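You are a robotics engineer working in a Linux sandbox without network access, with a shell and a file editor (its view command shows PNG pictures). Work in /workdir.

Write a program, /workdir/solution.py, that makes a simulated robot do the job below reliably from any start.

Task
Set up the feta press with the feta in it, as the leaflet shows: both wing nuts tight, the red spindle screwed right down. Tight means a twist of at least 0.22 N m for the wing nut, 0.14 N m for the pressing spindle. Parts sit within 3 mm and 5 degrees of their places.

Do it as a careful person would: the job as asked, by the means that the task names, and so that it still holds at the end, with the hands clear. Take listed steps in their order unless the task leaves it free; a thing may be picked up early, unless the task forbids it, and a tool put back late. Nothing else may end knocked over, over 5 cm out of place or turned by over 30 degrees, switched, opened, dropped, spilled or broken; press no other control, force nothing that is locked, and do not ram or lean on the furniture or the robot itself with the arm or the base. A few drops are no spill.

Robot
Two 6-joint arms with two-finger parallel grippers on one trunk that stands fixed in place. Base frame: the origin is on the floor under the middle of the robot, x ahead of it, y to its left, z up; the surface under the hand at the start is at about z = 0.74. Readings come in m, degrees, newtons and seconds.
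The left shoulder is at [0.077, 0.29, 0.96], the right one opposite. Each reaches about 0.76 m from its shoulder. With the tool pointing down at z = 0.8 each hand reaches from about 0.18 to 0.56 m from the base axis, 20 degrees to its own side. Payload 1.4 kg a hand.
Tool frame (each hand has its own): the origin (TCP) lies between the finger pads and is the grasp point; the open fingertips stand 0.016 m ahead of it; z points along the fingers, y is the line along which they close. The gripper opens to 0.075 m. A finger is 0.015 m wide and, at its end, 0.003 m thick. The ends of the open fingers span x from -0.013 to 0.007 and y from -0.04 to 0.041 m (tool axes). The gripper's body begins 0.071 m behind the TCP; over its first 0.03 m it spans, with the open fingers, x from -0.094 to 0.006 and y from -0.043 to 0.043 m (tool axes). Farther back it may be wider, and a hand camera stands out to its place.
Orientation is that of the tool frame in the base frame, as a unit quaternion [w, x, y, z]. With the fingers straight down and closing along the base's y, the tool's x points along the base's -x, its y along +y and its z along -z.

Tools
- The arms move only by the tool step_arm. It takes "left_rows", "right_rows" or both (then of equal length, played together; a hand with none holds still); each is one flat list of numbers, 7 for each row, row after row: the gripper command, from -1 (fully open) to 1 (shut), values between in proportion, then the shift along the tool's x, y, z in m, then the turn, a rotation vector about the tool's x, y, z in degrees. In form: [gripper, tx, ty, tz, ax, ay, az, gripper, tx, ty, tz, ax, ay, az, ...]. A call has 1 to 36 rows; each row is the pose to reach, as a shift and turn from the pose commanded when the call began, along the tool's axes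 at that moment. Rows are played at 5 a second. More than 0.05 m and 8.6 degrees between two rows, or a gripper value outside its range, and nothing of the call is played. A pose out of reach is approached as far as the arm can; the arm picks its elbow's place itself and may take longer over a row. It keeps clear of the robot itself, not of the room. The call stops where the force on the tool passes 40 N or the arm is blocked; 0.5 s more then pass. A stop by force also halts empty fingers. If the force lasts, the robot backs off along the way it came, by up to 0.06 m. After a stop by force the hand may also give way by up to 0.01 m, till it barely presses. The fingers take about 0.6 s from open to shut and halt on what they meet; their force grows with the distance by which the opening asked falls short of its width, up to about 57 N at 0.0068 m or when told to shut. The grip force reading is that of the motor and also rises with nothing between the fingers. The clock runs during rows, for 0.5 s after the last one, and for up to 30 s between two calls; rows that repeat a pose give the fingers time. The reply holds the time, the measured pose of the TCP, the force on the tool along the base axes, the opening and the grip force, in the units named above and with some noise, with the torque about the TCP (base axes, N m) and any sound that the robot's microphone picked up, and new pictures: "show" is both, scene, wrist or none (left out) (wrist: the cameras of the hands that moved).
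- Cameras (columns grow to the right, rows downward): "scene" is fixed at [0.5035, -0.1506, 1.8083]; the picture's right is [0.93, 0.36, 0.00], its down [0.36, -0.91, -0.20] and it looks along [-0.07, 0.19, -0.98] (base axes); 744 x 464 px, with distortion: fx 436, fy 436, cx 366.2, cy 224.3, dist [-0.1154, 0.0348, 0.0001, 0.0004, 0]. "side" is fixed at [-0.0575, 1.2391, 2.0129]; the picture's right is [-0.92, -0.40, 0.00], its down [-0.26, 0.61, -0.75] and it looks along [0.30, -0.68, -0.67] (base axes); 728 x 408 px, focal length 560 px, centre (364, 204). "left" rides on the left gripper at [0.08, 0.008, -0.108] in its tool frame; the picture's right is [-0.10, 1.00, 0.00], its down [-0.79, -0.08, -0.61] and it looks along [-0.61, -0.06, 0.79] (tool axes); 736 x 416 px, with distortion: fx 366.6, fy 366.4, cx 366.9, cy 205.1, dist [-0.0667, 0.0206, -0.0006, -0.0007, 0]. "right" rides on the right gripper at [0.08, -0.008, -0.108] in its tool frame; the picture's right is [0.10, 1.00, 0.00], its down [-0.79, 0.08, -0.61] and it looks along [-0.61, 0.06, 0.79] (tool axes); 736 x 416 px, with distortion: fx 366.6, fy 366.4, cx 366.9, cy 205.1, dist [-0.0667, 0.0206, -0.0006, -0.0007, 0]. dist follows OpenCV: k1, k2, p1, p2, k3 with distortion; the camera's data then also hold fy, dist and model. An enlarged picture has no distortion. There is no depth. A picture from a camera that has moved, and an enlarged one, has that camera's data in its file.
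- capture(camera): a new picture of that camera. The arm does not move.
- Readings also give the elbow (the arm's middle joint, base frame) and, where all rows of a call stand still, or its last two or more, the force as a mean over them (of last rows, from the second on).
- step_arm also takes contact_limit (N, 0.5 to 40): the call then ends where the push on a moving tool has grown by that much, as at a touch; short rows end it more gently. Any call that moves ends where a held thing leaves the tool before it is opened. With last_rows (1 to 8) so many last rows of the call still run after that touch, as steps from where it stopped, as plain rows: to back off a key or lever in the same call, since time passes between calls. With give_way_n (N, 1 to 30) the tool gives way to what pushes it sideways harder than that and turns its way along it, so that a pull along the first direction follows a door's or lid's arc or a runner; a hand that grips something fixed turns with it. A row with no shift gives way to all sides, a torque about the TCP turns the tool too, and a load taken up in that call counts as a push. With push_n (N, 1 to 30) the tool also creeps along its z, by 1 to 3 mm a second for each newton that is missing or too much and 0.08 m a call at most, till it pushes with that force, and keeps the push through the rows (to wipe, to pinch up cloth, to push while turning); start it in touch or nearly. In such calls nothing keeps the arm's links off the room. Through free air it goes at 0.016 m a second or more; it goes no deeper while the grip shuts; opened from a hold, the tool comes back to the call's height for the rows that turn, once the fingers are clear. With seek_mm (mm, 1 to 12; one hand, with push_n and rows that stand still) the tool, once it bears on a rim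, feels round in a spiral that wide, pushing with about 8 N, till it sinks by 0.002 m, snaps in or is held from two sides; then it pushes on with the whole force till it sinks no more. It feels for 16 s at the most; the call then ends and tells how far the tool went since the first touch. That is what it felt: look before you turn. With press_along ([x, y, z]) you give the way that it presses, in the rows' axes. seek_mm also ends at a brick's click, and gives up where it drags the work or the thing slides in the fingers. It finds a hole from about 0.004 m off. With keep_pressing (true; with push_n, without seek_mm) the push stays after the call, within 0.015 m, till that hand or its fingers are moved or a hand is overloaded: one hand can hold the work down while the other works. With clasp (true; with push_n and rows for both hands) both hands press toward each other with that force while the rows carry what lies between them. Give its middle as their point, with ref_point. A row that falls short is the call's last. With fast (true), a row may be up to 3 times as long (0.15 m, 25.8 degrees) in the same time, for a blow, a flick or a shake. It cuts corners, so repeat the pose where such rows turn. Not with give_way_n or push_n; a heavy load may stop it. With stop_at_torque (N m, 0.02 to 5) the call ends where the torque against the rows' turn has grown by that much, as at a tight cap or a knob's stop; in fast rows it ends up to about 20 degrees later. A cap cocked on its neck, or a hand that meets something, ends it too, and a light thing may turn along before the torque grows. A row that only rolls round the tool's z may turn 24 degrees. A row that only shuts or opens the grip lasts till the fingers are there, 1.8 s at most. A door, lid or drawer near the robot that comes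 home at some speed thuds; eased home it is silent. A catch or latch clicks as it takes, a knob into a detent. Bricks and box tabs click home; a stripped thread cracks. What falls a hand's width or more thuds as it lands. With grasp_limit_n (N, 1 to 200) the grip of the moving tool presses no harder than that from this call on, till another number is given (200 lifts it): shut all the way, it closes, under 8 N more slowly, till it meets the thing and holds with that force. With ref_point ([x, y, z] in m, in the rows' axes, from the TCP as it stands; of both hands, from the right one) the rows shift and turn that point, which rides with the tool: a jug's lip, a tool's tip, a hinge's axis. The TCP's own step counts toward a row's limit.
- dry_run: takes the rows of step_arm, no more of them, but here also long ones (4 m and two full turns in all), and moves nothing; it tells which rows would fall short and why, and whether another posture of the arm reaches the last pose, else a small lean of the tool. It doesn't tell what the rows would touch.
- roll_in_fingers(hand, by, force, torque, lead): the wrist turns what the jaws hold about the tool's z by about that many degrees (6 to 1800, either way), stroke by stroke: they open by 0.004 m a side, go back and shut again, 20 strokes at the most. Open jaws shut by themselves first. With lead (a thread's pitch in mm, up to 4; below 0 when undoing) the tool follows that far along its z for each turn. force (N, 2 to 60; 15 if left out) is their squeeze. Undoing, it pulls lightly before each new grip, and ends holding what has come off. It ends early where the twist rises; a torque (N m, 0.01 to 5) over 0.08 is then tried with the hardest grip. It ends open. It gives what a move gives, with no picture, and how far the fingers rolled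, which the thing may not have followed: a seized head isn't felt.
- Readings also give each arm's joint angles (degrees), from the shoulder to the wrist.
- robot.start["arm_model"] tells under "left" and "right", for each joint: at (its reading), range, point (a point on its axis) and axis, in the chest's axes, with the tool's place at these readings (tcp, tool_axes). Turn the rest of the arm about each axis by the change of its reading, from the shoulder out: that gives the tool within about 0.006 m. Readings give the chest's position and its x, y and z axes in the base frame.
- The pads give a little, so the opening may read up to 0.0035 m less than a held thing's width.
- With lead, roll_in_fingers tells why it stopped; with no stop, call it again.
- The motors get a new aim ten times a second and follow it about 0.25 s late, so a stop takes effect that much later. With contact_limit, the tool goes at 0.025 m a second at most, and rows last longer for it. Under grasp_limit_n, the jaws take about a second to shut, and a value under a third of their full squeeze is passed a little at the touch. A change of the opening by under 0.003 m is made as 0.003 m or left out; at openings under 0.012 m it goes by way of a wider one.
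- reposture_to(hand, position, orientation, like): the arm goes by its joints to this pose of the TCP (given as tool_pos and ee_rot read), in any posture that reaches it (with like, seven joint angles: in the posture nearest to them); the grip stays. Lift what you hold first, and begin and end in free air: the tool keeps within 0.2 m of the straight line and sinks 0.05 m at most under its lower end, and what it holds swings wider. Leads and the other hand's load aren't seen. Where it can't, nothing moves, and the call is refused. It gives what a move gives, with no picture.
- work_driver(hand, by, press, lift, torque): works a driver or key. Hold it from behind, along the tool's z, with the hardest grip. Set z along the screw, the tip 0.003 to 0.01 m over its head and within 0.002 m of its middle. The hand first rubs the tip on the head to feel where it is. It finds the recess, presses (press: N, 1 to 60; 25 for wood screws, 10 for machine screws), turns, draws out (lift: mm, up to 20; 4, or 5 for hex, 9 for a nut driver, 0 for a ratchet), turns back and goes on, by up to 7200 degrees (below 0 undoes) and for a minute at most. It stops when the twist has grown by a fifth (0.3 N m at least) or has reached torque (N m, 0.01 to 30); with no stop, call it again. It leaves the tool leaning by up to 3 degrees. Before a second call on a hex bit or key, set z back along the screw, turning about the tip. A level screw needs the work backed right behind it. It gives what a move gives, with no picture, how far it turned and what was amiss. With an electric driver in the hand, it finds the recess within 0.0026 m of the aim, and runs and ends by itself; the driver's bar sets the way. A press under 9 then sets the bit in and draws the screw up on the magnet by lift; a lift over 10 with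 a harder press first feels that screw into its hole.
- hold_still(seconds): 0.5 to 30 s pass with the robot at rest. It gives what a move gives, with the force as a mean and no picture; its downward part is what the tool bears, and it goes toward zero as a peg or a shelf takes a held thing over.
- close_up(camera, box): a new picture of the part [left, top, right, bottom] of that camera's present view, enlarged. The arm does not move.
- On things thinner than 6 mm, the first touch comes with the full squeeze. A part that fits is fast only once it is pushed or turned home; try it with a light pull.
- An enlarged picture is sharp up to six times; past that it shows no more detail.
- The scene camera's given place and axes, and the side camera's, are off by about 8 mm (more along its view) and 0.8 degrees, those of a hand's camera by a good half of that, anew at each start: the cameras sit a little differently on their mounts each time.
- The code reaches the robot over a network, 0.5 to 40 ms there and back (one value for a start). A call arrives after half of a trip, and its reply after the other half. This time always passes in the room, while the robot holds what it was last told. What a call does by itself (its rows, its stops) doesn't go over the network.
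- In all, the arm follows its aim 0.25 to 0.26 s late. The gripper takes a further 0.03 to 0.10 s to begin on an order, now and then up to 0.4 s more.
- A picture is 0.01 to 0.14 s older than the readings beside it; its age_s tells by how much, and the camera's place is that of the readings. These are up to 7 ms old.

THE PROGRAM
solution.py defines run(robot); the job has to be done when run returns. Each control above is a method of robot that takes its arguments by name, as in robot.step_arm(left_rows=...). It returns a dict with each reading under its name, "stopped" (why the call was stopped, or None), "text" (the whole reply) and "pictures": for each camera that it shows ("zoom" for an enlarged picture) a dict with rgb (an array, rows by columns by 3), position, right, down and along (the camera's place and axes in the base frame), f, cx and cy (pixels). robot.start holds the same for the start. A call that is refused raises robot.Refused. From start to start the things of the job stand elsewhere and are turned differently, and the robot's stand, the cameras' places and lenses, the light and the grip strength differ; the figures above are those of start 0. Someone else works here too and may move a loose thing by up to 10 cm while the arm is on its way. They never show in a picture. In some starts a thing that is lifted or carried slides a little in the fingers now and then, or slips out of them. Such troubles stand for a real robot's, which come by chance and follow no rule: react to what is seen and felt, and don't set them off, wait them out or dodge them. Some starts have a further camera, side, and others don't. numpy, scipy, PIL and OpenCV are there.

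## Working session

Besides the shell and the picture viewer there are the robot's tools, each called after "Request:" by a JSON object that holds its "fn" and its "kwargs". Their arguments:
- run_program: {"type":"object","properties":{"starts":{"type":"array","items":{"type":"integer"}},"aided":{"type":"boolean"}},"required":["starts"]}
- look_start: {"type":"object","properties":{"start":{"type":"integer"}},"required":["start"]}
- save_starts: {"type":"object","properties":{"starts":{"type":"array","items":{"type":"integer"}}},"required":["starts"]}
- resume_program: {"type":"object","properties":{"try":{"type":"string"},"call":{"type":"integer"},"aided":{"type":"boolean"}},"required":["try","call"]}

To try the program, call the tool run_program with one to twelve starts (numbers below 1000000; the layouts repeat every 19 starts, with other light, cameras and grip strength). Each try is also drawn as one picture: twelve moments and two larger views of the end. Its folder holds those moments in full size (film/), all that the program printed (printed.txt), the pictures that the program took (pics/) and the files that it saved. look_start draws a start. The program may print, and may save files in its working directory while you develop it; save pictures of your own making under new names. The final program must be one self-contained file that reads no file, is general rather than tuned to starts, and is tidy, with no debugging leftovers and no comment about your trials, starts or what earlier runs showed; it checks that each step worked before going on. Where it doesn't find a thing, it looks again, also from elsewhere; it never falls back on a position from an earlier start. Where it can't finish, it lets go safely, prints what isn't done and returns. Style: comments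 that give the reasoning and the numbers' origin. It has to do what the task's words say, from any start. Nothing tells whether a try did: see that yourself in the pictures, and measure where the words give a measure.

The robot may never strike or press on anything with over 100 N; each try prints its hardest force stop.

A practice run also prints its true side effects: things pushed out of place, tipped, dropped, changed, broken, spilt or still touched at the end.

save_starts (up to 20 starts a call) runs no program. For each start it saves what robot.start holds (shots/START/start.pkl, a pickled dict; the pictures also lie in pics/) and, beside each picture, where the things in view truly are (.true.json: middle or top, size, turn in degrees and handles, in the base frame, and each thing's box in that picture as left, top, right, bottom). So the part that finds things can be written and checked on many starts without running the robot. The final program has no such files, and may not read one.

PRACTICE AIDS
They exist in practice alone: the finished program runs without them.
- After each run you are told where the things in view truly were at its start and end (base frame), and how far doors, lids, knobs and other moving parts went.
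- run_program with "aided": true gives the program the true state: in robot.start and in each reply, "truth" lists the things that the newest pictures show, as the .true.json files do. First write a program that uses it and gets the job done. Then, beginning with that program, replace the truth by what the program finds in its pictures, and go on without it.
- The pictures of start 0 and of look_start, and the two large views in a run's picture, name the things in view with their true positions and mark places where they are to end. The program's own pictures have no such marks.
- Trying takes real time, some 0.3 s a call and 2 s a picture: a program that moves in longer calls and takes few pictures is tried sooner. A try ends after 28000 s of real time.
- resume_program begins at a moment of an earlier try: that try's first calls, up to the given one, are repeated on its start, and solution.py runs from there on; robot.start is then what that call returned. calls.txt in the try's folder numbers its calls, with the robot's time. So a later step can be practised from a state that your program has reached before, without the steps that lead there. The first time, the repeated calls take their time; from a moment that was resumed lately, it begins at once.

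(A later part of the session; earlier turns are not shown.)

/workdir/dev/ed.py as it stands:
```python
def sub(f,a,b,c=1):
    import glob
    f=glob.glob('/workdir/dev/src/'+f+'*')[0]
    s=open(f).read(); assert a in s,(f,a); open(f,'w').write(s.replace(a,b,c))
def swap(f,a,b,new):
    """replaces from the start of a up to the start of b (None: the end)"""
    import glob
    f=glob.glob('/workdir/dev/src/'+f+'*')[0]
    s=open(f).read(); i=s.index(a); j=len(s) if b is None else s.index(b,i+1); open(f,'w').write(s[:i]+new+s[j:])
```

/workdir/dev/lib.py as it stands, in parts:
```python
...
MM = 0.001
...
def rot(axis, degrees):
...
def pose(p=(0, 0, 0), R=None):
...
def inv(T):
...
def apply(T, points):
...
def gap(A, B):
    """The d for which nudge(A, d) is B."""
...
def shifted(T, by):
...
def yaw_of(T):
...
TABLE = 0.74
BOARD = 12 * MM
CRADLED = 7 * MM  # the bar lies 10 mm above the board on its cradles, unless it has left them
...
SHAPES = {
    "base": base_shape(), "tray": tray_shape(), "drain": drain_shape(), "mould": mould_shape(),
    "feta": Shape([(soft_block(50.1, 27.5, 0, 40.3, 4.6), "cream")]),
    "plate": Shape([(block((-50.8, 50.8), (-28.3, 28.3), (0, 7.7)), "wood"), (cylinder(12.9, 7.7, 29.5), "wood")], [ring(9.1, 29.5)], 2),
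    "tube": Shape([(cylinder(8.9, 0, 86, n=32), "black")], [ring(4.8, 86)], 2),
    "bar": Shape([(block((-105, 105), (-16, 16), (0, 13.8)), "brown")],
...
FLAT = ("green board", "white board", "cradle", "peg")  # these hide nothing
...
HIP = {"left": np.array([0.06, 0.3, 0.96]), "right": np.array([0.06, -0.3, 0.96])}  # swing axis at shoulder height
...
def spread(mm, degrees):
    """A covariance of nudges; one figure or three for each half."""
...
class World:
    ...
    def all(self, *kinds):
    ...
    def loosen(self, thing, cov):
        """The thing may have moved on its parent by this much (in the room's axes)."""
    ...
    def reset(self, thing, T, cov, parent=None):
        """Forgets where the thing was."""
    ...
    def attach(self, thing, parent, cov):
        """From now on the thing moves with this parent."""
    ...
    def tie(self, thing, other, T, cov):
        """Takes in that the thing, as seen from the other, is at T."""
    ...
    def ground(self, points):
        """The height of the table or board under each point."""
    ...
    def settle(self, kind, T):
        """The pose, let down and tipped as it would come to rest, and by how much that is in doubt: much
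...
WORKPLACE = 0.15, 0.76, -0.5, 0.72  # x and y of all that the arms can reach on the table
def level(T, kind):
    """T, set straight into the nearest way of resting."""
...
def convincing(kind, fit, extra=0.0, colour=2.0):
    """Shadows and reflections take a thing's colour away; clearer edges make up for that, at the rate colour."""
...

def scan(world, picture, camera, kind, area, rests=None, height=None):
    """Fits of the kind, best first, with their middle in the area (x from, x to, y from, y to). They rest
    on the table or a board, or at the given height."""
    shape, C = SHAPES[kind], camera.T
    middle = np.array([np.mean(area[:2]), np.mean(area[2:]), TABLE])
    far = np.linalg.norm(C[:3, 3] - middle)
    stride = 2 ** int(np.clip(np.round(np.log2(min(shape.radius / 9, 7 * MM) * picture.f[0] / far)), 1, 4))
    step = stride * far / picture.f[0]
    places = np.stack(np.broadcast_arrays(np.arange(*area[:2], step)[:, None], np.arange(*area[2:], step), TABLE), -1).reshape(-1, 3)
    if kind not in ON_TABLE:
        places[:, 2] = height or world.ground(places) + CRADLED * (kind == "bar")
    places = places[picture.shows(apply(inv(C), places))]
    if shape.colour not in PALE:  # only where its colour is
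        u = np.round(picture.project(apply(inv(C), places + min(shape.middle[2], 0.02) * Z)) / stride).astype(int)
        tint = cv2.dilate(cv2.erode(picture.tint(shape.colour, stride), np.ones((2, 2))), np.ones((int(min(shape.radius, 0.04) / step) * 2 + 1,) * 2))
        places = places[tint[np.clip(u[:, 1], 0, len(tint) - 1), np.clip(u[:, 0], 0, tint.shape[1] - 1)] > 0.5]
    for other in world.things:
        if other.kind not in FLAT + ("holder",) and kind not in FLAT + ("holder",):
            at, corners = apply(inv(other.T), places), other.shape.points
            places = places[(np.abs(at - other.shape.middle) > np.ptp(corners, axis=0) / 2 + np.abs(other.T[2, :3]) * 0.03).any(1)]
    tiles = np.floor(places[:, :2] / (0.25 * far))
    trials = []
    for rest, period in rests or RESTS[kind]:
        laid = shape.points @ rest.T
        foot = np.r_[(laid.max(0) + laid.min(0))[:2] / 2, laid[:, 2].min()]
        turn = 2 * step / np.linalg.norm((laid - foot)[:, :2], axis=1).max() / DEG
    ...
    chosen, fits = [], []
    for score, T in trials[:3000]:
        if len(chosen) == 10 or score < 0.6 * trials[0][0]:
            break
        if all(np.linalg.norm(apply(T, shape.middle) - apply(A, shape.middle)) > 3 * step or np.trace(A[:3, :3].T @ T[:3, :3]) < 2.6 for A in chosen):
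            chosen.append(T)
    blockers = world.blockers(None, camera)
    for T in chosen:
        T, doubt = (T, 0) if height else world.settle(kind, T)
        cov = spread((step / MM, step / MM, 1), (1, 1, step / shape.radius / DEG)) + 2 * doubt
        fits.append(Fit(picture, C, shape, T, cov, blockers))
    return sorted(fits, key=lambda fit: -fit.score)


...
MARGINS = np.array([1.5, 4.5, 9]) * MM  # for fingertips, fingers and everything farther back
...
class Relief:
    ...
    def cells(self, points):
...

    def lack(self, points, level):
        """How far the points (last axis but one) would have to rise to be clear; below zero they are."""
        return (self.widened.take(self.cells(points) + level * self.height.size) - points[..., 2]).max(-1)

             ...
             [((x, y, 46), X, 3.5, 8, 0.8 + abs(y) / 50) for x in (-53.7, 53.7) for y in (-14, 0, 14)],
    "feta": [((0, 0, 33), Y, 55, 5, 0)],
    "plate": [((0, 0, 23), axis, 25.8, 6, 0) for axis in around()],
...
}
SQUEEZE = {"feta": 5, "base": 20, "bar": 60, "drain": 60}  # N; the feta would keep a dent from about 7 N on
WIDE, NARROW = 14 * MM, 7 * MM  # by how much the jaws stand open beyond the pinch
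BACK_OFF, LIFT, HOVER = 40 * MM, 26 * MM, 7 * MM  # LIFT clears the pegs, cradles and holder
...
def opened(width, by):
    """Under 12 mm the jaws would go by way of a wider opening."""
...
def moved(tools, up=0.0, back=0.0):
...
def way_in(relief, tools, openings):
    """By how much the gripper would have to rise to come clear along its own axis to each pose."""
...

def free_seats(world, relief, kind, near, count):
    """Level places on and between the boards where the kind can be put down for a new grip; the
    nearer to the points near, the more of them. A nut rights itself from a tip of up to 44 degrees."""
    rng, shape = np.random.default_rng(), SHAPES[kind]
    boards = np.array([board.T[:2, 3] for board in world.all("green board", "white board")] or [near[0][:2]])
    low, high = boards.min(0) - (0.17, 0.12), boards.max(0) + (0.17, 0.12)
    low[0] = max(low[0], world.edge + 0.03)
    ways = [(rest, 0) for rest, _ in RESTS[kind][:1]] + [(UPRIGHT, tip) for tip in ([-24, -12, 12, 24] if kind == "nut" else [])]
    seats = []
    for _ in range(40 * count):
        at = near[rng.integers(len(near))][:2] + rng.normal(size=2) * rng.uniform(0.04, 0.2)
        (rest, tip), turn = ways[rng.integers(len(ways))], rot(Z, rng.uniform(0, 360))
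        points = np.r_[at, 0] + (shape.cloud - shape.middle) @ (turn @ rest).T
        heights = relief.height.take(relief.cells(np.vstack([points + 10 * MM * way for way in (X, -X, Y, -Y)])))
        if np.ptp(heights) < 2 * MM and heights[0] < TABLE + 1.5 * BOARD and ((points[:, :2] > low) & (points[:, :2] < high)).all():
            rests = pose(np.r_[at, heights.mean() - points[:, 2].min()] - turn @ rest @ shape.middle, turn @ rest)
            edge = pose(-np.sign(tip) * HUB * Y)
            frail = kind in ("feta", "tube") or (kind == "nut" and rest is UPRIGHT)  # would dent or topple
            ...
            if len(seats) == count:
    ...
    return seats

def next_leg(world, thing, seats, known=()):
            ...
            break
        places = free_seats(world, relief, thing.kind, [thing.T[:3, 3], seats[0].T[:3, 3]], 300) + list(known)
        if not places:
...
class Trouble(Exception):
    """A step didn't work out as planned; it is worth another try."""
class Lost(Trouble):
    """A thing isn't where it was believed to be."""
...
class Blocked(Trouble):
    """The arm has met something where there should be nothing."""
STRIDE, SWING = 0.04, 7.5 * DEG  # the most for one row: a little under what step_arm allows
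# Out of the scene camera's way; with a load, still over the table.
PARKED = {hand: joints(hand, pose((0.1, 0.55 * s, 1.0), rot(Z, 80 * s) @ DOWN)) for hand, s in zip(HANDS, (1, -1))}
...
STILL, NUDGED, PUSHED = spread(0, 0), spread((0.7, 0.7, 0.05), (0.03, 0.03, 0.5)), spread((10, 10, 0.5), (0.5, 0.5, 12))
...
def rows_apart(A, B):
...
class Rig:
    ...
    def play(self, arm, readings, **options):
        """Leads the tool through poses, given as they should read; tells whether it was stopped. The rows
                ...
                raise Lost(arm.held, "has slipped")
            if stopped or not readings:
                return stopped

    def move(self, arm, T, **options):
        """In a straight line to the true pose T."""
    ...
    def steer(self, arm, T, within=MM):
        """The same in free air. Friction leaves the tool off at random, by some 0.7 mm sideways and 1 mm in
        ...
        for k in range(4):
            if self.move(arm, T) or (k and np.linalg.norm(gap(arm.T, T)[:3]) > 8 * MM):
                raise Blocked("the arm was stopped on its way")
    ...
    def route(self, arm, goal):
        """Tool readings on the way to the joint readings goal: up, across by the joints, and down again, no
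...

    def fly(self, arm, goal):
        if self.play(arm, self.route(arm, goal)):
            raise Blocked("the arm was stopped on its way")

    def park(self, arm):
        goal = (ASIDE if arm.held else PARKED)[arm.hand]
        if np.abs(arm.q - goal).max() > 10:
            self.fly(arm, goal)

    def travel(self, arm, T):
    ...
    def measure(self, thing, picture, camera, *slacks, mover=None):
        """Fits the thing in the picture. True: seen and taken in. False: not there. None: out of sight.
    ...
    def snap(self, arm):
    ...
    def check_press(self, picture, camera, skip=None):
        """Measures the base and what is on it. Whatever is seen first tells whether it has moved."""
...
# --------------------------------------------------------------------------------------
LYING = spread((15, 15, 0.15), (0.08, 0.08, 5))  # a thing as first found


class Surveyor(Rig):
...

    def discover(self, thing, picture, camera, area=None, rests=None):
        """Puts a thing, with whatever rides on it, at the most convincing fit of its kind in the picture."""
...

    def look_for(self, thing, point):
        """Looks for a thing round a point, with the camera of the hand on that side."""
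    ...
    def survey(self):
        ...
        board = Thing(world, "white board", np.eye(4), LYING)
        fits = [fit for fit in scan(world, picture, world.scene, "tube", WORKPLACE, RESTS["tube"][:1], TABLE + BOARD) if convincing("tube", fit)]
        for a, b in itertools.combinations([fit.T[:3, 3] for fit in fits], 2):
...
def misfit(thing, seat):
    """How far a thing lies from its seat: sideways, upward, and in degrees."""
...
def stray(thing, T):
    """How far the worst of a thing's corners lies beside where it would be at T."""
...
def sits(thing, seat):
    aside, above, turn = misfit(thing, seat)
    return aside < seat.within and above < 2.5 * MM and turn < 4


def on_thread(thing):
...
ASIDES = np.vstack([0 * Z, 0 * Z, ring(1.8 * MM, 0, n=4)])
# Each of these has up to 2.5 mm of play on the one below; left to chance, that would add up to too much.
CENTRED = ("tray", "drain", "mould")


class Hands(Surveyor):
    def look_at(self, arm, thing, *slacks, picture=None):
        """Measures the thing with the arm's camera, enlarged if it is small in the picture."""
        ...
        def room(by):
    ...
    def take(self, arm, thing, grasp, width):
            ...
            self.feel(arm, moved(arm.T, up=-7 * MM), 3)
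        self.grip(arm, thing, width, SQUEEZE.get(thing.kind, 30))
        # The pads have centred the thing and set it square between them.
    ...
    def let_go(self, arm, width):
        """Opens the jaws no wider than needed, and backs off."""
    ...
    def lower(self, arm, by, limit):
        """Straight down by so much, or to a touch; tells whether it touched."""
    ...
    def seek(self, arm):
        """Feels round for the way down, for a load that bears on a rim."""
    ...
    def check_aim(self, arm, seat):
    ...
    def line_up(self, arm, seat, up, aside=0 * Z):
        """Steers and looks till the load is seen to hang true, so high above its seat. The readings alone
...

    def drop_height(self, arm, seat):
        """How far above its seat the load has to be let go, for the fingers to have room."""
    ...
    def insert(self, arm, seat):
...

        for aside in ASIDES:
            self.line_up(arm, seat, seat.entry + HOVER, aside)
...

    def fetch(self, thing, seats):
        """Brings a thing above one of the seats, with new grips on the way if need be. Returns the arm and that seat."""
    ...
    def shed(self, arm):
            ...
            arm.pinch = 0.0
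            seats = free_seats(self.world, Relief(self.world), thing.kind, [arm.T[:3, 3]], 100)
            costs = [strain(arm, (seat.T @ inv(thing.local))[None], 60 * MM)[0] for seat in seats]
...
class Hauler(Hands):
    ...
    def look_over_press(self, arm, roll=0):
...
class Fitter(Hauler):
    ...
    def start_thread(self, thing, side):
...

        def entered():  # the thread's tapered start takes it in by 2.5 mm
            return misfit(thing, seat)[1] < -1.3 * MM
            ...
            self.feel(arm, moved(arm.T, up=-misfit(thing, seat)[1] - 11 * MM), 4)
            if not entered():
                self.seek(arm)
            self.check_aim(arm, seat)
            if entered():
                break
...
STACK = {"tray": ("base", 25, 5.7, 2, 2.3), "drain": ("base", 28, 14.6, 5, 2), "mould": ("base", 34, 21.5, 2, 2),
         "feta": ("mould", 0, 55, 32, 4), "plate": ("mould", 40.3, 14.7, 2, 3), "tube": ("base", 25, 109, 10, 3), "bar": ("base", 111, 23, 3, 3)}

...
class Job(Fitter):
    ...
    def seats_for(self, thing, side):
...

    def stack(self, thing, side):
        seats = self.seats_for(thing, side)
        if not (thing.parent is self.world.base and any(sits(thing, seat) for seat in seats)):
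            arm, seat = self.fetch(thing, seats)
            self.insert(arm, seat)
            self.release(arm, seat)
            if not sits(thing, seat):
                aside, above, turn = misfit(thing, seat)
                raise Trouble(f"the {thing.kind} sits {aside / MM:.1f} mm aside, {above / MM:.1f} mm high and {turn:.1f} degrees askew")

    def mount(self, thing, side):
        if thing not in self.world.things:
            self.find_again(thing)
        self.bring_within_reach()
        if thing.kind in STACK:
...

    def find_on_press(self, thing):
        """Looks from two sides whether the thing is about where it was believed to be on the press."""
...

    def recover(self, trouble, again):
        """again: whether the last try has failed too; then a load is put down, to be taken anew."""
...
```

View /tmp/m.jpg

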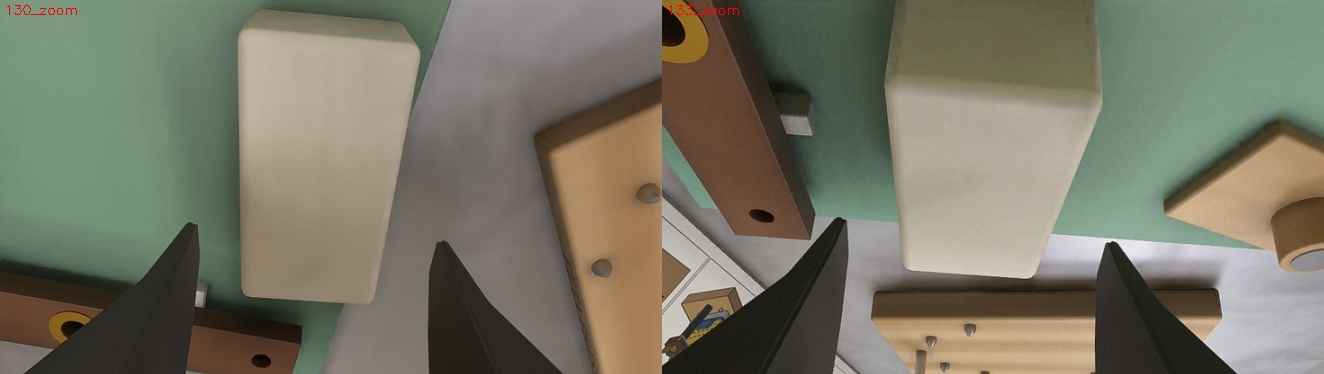

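```bash
cd /workdir/dev; export PYTHONPATH=.:$PYTHONPATH; cp -r src src_ctx8a; cat src/p82*.py | sed -n 60,112p; cat > /tmp/e.py <<'EOF'
from ed import *
# --- routes that fall short
sub('p70','''            if stopped or not readings:
                return stopped
''','''            if not stopped and rows_apart(arm.read, last) > 0.7:
                return SHORT
            if stopped or not readings:
                return stopped
''')
sub('p70','# Out of the scene camera','SHORT = "a row fell short"  # which ends a call without counting as a stop\n# Out of the scene camera')
swap('p70','    def fly(','    def park(','''    def fly(self, arm, goal):
        for _ in range(3):
            stopped = self.play(arm, self.route(arm, goal))
            if not stopped:
                break
            if stopped != SHORT:
                raise Blocked("the arm was stopped on its way")

''')
sub('p70','if self.move(arm, T) or (k and','if self.move(arm, T) not in (None, SHORT) or (k and')
# --- scanning on top of things
swap('p50','def scan(','    shape, C = SHAPES','''def scan(world, picture, camera, kind, area, rests=None, tops=None, doubt=0):
    """Fits of the kind, best first, with their middle in the area (x from, x to, y from, y to). They rest on
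    the table or a board; or else, within the doubt, at the heights that the function tops gives for places."""
''')
sub('p50','places[:, 2] = height or world.ground(places) + CRADLED * (kind == "bar")','places[:, 2] = tops(places) if tops else world.ground(places) + CRADLED * (kind == "bar")')
sub('p50','    for other in world.things:\n        if other.kind not in FLAT','    for other in [] if tops else world.things:\n        if other.kind not in FLAT')
sub('p50','T, doubt = (T, 0) if height else world.settle(kind, T)','T, doubt = (T, doubt) if tops else world.settle(kind, T)')
sub('p70','RESTS["tube"][:1], TABLE + BOARD) if convincing("tube", fit)]','RESTS["tube"][:1], lambda places: TABLE + BOARD)\n                if convincing("tube", fit)]')
sub('p60','''    def lack(self''','''    def tops(self, points):
        """The greatest height within 4.5 mm of each point."""
        return self.widened[1].take(self.cells(points)) - MARGINS[1]

    def lack(self''')
sub('p70','''# a thing as first found
''','''# a thing as first found
PERCHED = spread((0, 0, 3), (8, 8, 0))  # and beyond that, one that has fallen onto the press
''')
swap('p70','    def discover(','    def look_for(','''    def discover(self, thing, picture, camera, area=None, rests=None, on=None):
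        """Puts a thing, with whatever rides on it, at the most convincing fit of its kind in the picture.
        on: what it has fallen onto, if that isn't the table."""
        world, kind, before = self.world, thing.kind, (thing.T, list(self.world.things))
        group = world.group(thing)
        world.things = others = [t for t in world.things if t not in group]
        area = area or (max(WORKPLACE[0], world.edge - 0.02), *WORKPLACE[1:])
        for fit in scan(world, picture, camera, kind, area, rests, *([Relief(world).tops, PERCHED] if on else [])):
            twin = any(np.linalg.norm(apply(t.T, t.shape.middle) - apply(fit.T, t.shape.middle)) < 15 * MM for t in world.all(kind))
            extra = 0.4 * max(0.7 - fit.sight.share, 0) + 0.08 * bool(on)  # where much is hidden or crowded, chance fits are likelier
            if group[1:] or (convincing(kind, fit, extra) and not twin):
                T, doubt = (fit.T, PERCHED) if on else world.settle(kind, level(fit.T, kind))
                if group[1:] and T[:3, 0] @ before[0][:3, 0] < 0:  # the base looks the same from both ends
                    T = T @ pose(R=rot(Z, 180))
                world.reset(thing, T, LYING + doubt, on)
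                world.things = others + group
                if self.measure(thing, picture, camera, STILL, spread(2, 6)):
                    return True
                world.things = others
        world.reset(thing, before[0], LYING)
        world.things = before[1]
        return False

''')
# --- places for a new grip
sub('p60','def free_seats(world, relief, kind, near, count):','def free_seats(world, relief, thing, near, count):')
sub('p60','''where the kind can be put down for a new grip; the
    nearer to the points near, the more of them. A nut rights itself from a tip of up to 44 degrees."""
    rng, shape = np.random.default_rng(), SHAPES[kind]''','''where a thing can be put down for a new grip; more of them
    near the points near, and turned as it is now. A nut rights itself from a tip of up to 44 degrees."""
    rng, shape, kind = np.random.default_rng(), thing.shape, thing.kind''')
sub('p60','rot(Z, rng.uniform(0, 360))','rot(Z, yaw_of(thing.T) + rng.choice([20, 180]) * rng.normal())')
sub('p60','free_seats(world, relief, thing.kind, [','free_seats(world, relief, thing, [')
sub('p80','Relief(self.world), thing.kind, [arm','Relief(self.world), thing, [arm')
sub('p60','"feta": [((0, 0, 33), Y, 55, 5, 0)],','"feta": [((x, 0, 33), Y, 55, 5, abs(x) / 5) for x in (-22, 0, 22)],  # off its middle only if it is stuck aslant')
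sub('p60','SQUEEZE = {"feta": 5, "base": 20, "bar": 60, "drain": 60}  # N; the feta would keep a dent from about 7 N on','SQUEEZE = {"feta": 7, "base": 20, "tray": 30, "mould": 30, "tube": 30}  # N, for what is soft, thin or only guided; else all there is')
sub('p80','SQUEEZE.get(thing.kind, 30)','SQUEEZE.get(thing.kind, 60)')
# --- putting in
sub('p80','''    aside, above, turn = misfit(thing, seat)
    return aside < seat.within''','''    aside, above, turn = misfit(thing, seat)
    if thing.kind == "feta":  # too little of it shows in the mould to measure it, but lying flat it is 14 mm under the rim
        return aside < seat.within and apply(inv(seat.T) @ thing.T, thing.shape.points)[:, 2].max() < seat.entry - 5 * MM
    return aside < seat.within''')
sub('p90','"feta": ("mould", 0, 55, 32, 4)','"feta": ("mould", 0, 55, 36, 12)')
sub('p80','''CENTRED = ("tray", "drain", "mould")
''','''CENTRED = ("tray", "drain", "mould")
# These give way in the fingers, unfelt, where they meet a rim; so their way down is watched.
WATCHED = CENTRED + ("feta",)
''')
swap('p80','    def drop_height(','    def fetch(','''    def drop_height(self, arm, seat, spare=0.0):
        """How far above its seat the load has to be let go, for the fingers to have room."""
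        tool = seat.T @ inv(arm.held.local)
        return np.clip(way_in(Relief(self.world), tool[None], opened(arm.pinch, NARROW))[0] + spare, 0, seat.fall)

    def set_down(self, arm, seat):
        """Puts the load on the table."""
        fall = self.drop_height(arm, seat)
        self.steer(arm, moved(seat.T @ inv(arm.held.local), up=fall + 4 * MM), 2 * MM)
        self.lower(arm, misfit(arm.held, seat)[1] - max(fall, 0.5 * MM), 3)

    def stir(self, thing):
        """Putting this in may have shifted the parts that lie loose on the base."""
        for rider in self.world.all(*CENTRED):
            if rider.parent is self.world.base and thing.kind in WATCHED + ("plate",):
                self.world.loosen(rider, spread((0.8, 0.8, 0), (0, 0, 0.4)))

    def sink(self, arm, seat, height):
        """Lowers the load to this height above its seat; tells whether it has got there."""
        thing, beyond = arm.held, 0 if height else 1.5 * MM
        soft, watched = thing.kind == "feta", thing.kind in WATCHED

        def left():
            return misfit(thing, seat)[1] - height

        def on_rim():
            return abs(misfit(thing, seat)[1] - seat.entry) < 3.5 * MM

        self.lower(arm, left() + beyond, 3 if soft else 4)
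        if on_rim() and not watched:
            self.seek(arm)
        if left() > 2.5 * MM and not on_rim():  # friction, in the guides or in the joints
            self.lower(arm, left() + beyond, 4 if soft else 8)
        self.stir(thing)
        if watched:
            self.check_aim(arm, seat)
        return left() < (4 if soft else 2.5) * MM and (not watched or misfit(thing, seat)[2] < 3)

    def insert(self, arm, seat):
        """Lowers the load into its seat on the press, or as near as the fingers can follow it. The feta is
        checked once it is just inside, and let go high: fingertips that open under the rim would shift the mould."""
        world, thing, soft = self.world, arm.held, arm.held.kind == "feta"
        fall = self.drop_height(arm, seat, 5 * MM * soft)
        for aside in ASIDES:
            self.line_up(arm, seat, seat.entry + HOVER, aside)
            if all(self.sink(arm, seat, height) for height in [seat.entry - 9 * MM] * soft + [fall]):
                break
            above = misfit(thing, seat)[1]
            if above < seat.entry - 6 * MM and thing.kind not in WATCHED:  # it found the way in, but jammed: next time straight from there
                world.loosen(world.base, spread((1.5, 1.5, 0), (0, 0, 0.3)))
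                world.tie(thing, seat.on, seat.T, spread((0.6, 0.6, 1000), 90))
            self.move(arm, moved(arm.T, up=max(seat.entry + 2 * HOVER - above, HOVER)))
            self.check_aim(arm, seat)
        else:
            raise Trouble(f"the {thing.kind} doesn't go down into its place")
        if thing.kind in CENTRED and stray(thing, seat.T) > 1.2 * MM:
            self.move(arm, moved(arm.T, up=2.5 * MM))
            self.line_up(arm, seat, fall + 1.5 * MM)

    def release(self, arm, seat):
        """Lets go, and looks where the load has come to rest."""
        world, thing = self.world, arm.held
        if seat.on:
            self.stir(thing)
            world.reset(thing, seat.T, spread(3, 2) if thing.kind == "feta" else spread((1, 1, 0.5), (0.4, 0.4, 1)), world.base)
        else:
            ends = shifted(seat.ends, gap(seat.T, thing.T)[:3] * [1, 1, 0])
            world.attach(thing, None, spread((1.5, 1.5, 1), (1, 1, 3)))
            thing.local = ends
        self.let_go(arm, arm.pinch)
        picture = self.snap(arm)
        if seat.on:
            self.check_press(picture, arm.camera, thing)
        if self.look_at(arm, thing, STILL, spread(6, 14 if thing.kind in ("nut", "feta") else 6), picture=picture) is False:  # those may roll
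            raise Lost(thing, "isn't where it was put")
        thing.tried.pop()

''')
swap('p85','        def entered():','        for aside in ASIDES','''        def entered(sought):
            """The thread's tapered start takes it in by 2.5 mm. What has felt round and is still in the middle is in, too."""
            aside, above, _ = misfit(thing, seat)
            return above < -1.3 * MM or (sought and aside < 1.3 * MM and above < 1.3 * MM)

''')
sub('p85','''            if not entered():
                self.seek(arm)
            self.check_aim(arm, seat)
            if entered():''','''            sought = not entered(False)
            if sought:
                self.seek(arm)
            self.check_aim(arm, seat)
            if entered(sought):''')
swap('p90','    def stack(','    def mount(','''    def stack(self, thing, side):
        seats = self.seats_for(thing, side)
        seat = next((seat for seat in seats if thing.parent is self.world.base and sits(thing, seat)), None)
        if seat is None:
            arm, seat = self.fetch(thing, seats)
            self.insert(arm, seat)
            self.release(arm, seat)
        if not sits(thing, seat):
            aside, above, turn = misfit(thing, seat)
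            raise Trouble(f"the {thing.kind} sits {aside / MM:.1f} mm aside, {above / MM:.1f} mm high and {turn:.1f} degrees askew")
        if thing.kind == "feta":
            self.world.reset(thing, seat.T, spread(1, 1), self.world.base)

''')
swap('p90','    def find_on_press(','    def recover(','''    def find_on_press(self, thing, anywhere=False):
        """Looks from two sides whether the thing is about where it was believed to be on the press, or anywhere on it."""
        base = self.world.base
        arm = min((arm for arm in self.arms if not arm.held), key=lambda arm: np.linalg.norm(HIP[arm.hand] - base.T[:3, 3]))
        for roll in (-60, 60):
            if not anywhere and thing.parent is not base:
                self.world.attach(thing, base, STILL)
            picture, (x, y) = self.look_over_press(arm, roll), base.T[:2, 3]
            if not anywhere and self.look_at(arm, thing, spread(1, 2), spread(10, 12), picture=picture):
                return True
            if self.discover(thing, picture, arm.camera, (x - 0.14, x + 0.14, y - 0.14, y + 0.14), on=base):
                return True
        return False

''')
EOF
python3 /tmp/e.py; grep -n "find_again\|find_on_press\|free_seats\|look_over_press" src/*.py *.py | grep -v ^lib.py
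```

```text
    base, *riders = group = world.group(world.base)
    relief, plans = Relief(world, group), []
    cloud = np.vstack([base.shape.cloud] + [apply(t.local, t.shape.cloud) for t in riders])
    for side in (1, -1):
        cost, poses = best_pull(world, relief, side)
        grasps, widths, _ = (column[side * grasps_of("base")[0][:, 0, 3] > 0] for column in grasps_of("base"))
        if any(t.kind == "tube" and side * t.local[0, 3] > 0 for t in riders):
            widths = np.full(len(grasps), PINCHES["tube"][0][2] * MM)
        for arm in world.arms.values():
            if not arm.held:
                costs = np.maximum.accumulate([take_costs(arm, relief, T @ grasps, widths, cost) for T in [base.T] + poses[1::2]])
                plans += [(costs[n, k] + 0.6 * (len(poses) - 2 * n), arm, grasps[k], widths[k], poses[:2 * n]) for n, k in np.argwhere(np.isfinite(costs)) if n > 1]
    for _, arm, grasp, width, poses in sorted(plans, key=lambda plan: plan[0]):
        if all(clears(moved(grasp, back=back), width + WIDE, cloud, 2 * MM) for back in (0, BACK_OFF / 2, BACK_OFF)):
            return arm, grasp, width, poses
    raise Trouble("no hand can take hold of the base")


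class Hauler(Hands):
    def drag(self):
        world, base = self.world, self.world.base
        arm, grasp, width, poses = plan_drag(world)
        planned = base.T
        if stretch(*flat(poses[-1])) > stretch(*flat(planned)) - 4 * MM and len(poses) == LEGS * STEPS:
            return  # it stands as well as it can
        self.approach(arm, base, grasp, width)
        if np.linalg.norm(gap(planned, base.T) * [1, 1, 0, 0, 0, 0.1]) > 8 * MM:
            self.move(arm, moved(arm.T, back=BACK_OFF))
            return
        self.grip(arm, base, width, SQUEEZE["base"])
        wound = np.zeros(6)  # the soft arm trails its command by up to 30 mm, and would spring on when it lets go
        for T in poses:
            if self.move(arm, T @ grasp, contact_limit=20):
                wound *= 0
                break
            wound += gap(arm.read, arm.asked)
        self.play(arm, [nudge(arm.read, -wound)] * 2)
        rod = about(T[:3, 3] - (T @ grasp)[:3, 3])
        world.reset(base, shifted(T, gap(T @ grasp, arm.T)[:3] * [1, 1, 0]), rod @ spread((3, 3, 0.15), (0.08, 0.08, 8)) @ rod.T)
        self.let_go(arm, width + NARROW)
        self.look_over_press(arm)

    def look_over_press(self, arm, roll=0):
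        self.travel(arm, self.viewpoint(arm, apply(self.world.base.T, 50 * MM * Z), 0.3, roll))
        picture = self.snap(arm)
        self.check_press(picture, arm.camera)
        return picture

    def bring_within_reach(self):
        for _ in range(4):
            if stretch(*flat(self.world.base.T)) < FULL_REACH:
                break
            self.drag()
src/p60_plan.py:191:def free_seats(world, relief, thing, near, count):
src/p60_plan.py:241:        places = free_seats(world, relief, thing, [thing.T[:3, 3], seats[0].T[:3, 3]], 300) + list(known)
src/p70_rig.py:343:    def find_again(self, thing):
src/p80_handle.py:271:            seats = free_seats(self.world, Relief(self.world), thing, [arm.T[:3, 3]], 100)
src/p82_drag.py:100:        self.look_over_press(arm)
src/p82_drag.py:102:    def look_over_press(self, arm, roll=0):
src/p90_job.py:42:            self.find_again(thing)
src/p90_job.py:55:    def find_on_press(self, thing, anywhere=False):
src/p90_job.py:62:            picture, (x, y) = self.look_over_press(arm, roll), base.T[:2, 3]
src/p90_job.py:77:        if lost and not (self.over_press(lost) and self.find_on_press(lost)):
src/p90_job.py:78:            self.find_again(lost)
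dv.py:72:trace(Hands,'take','hover','insert','release','shed','set_down','line_up'); trace(Surveyor,'calibrate','survey','find_again','search')
dv.py:110:trace(Hauler,'drag'); trace(Job,'find_on_press'); trace(Surveyor,'take_stock')
```

```bash
cd /workdir; wc -l dev/src/*.py; cat dev/mk.sh
```

```text
    80 dev/src/p00_head.py
   133 dev/src/p10_shape.py
    97 dev/src/p20_parts.py
   248 dev/src/p30_picture.py
   289 dev/src/p40_world.py
   106 dev/src/p50_survey.py
   253 dev/src/p60_plan.py
   394 dev/src/p70_rig.py
   278 dev/src/p80_handle.py
   112 dev/src/p82_drag.py
   139 dev/src/p85_screw.py
   127 dev/src/p90_job.py
  2256 total
#!/bin/bash
# concatenates the pieces into dev/lib.py
cd /workdir/dev && cat src/p*.py > lib.tmp && mv lib.tmp lib.py
```

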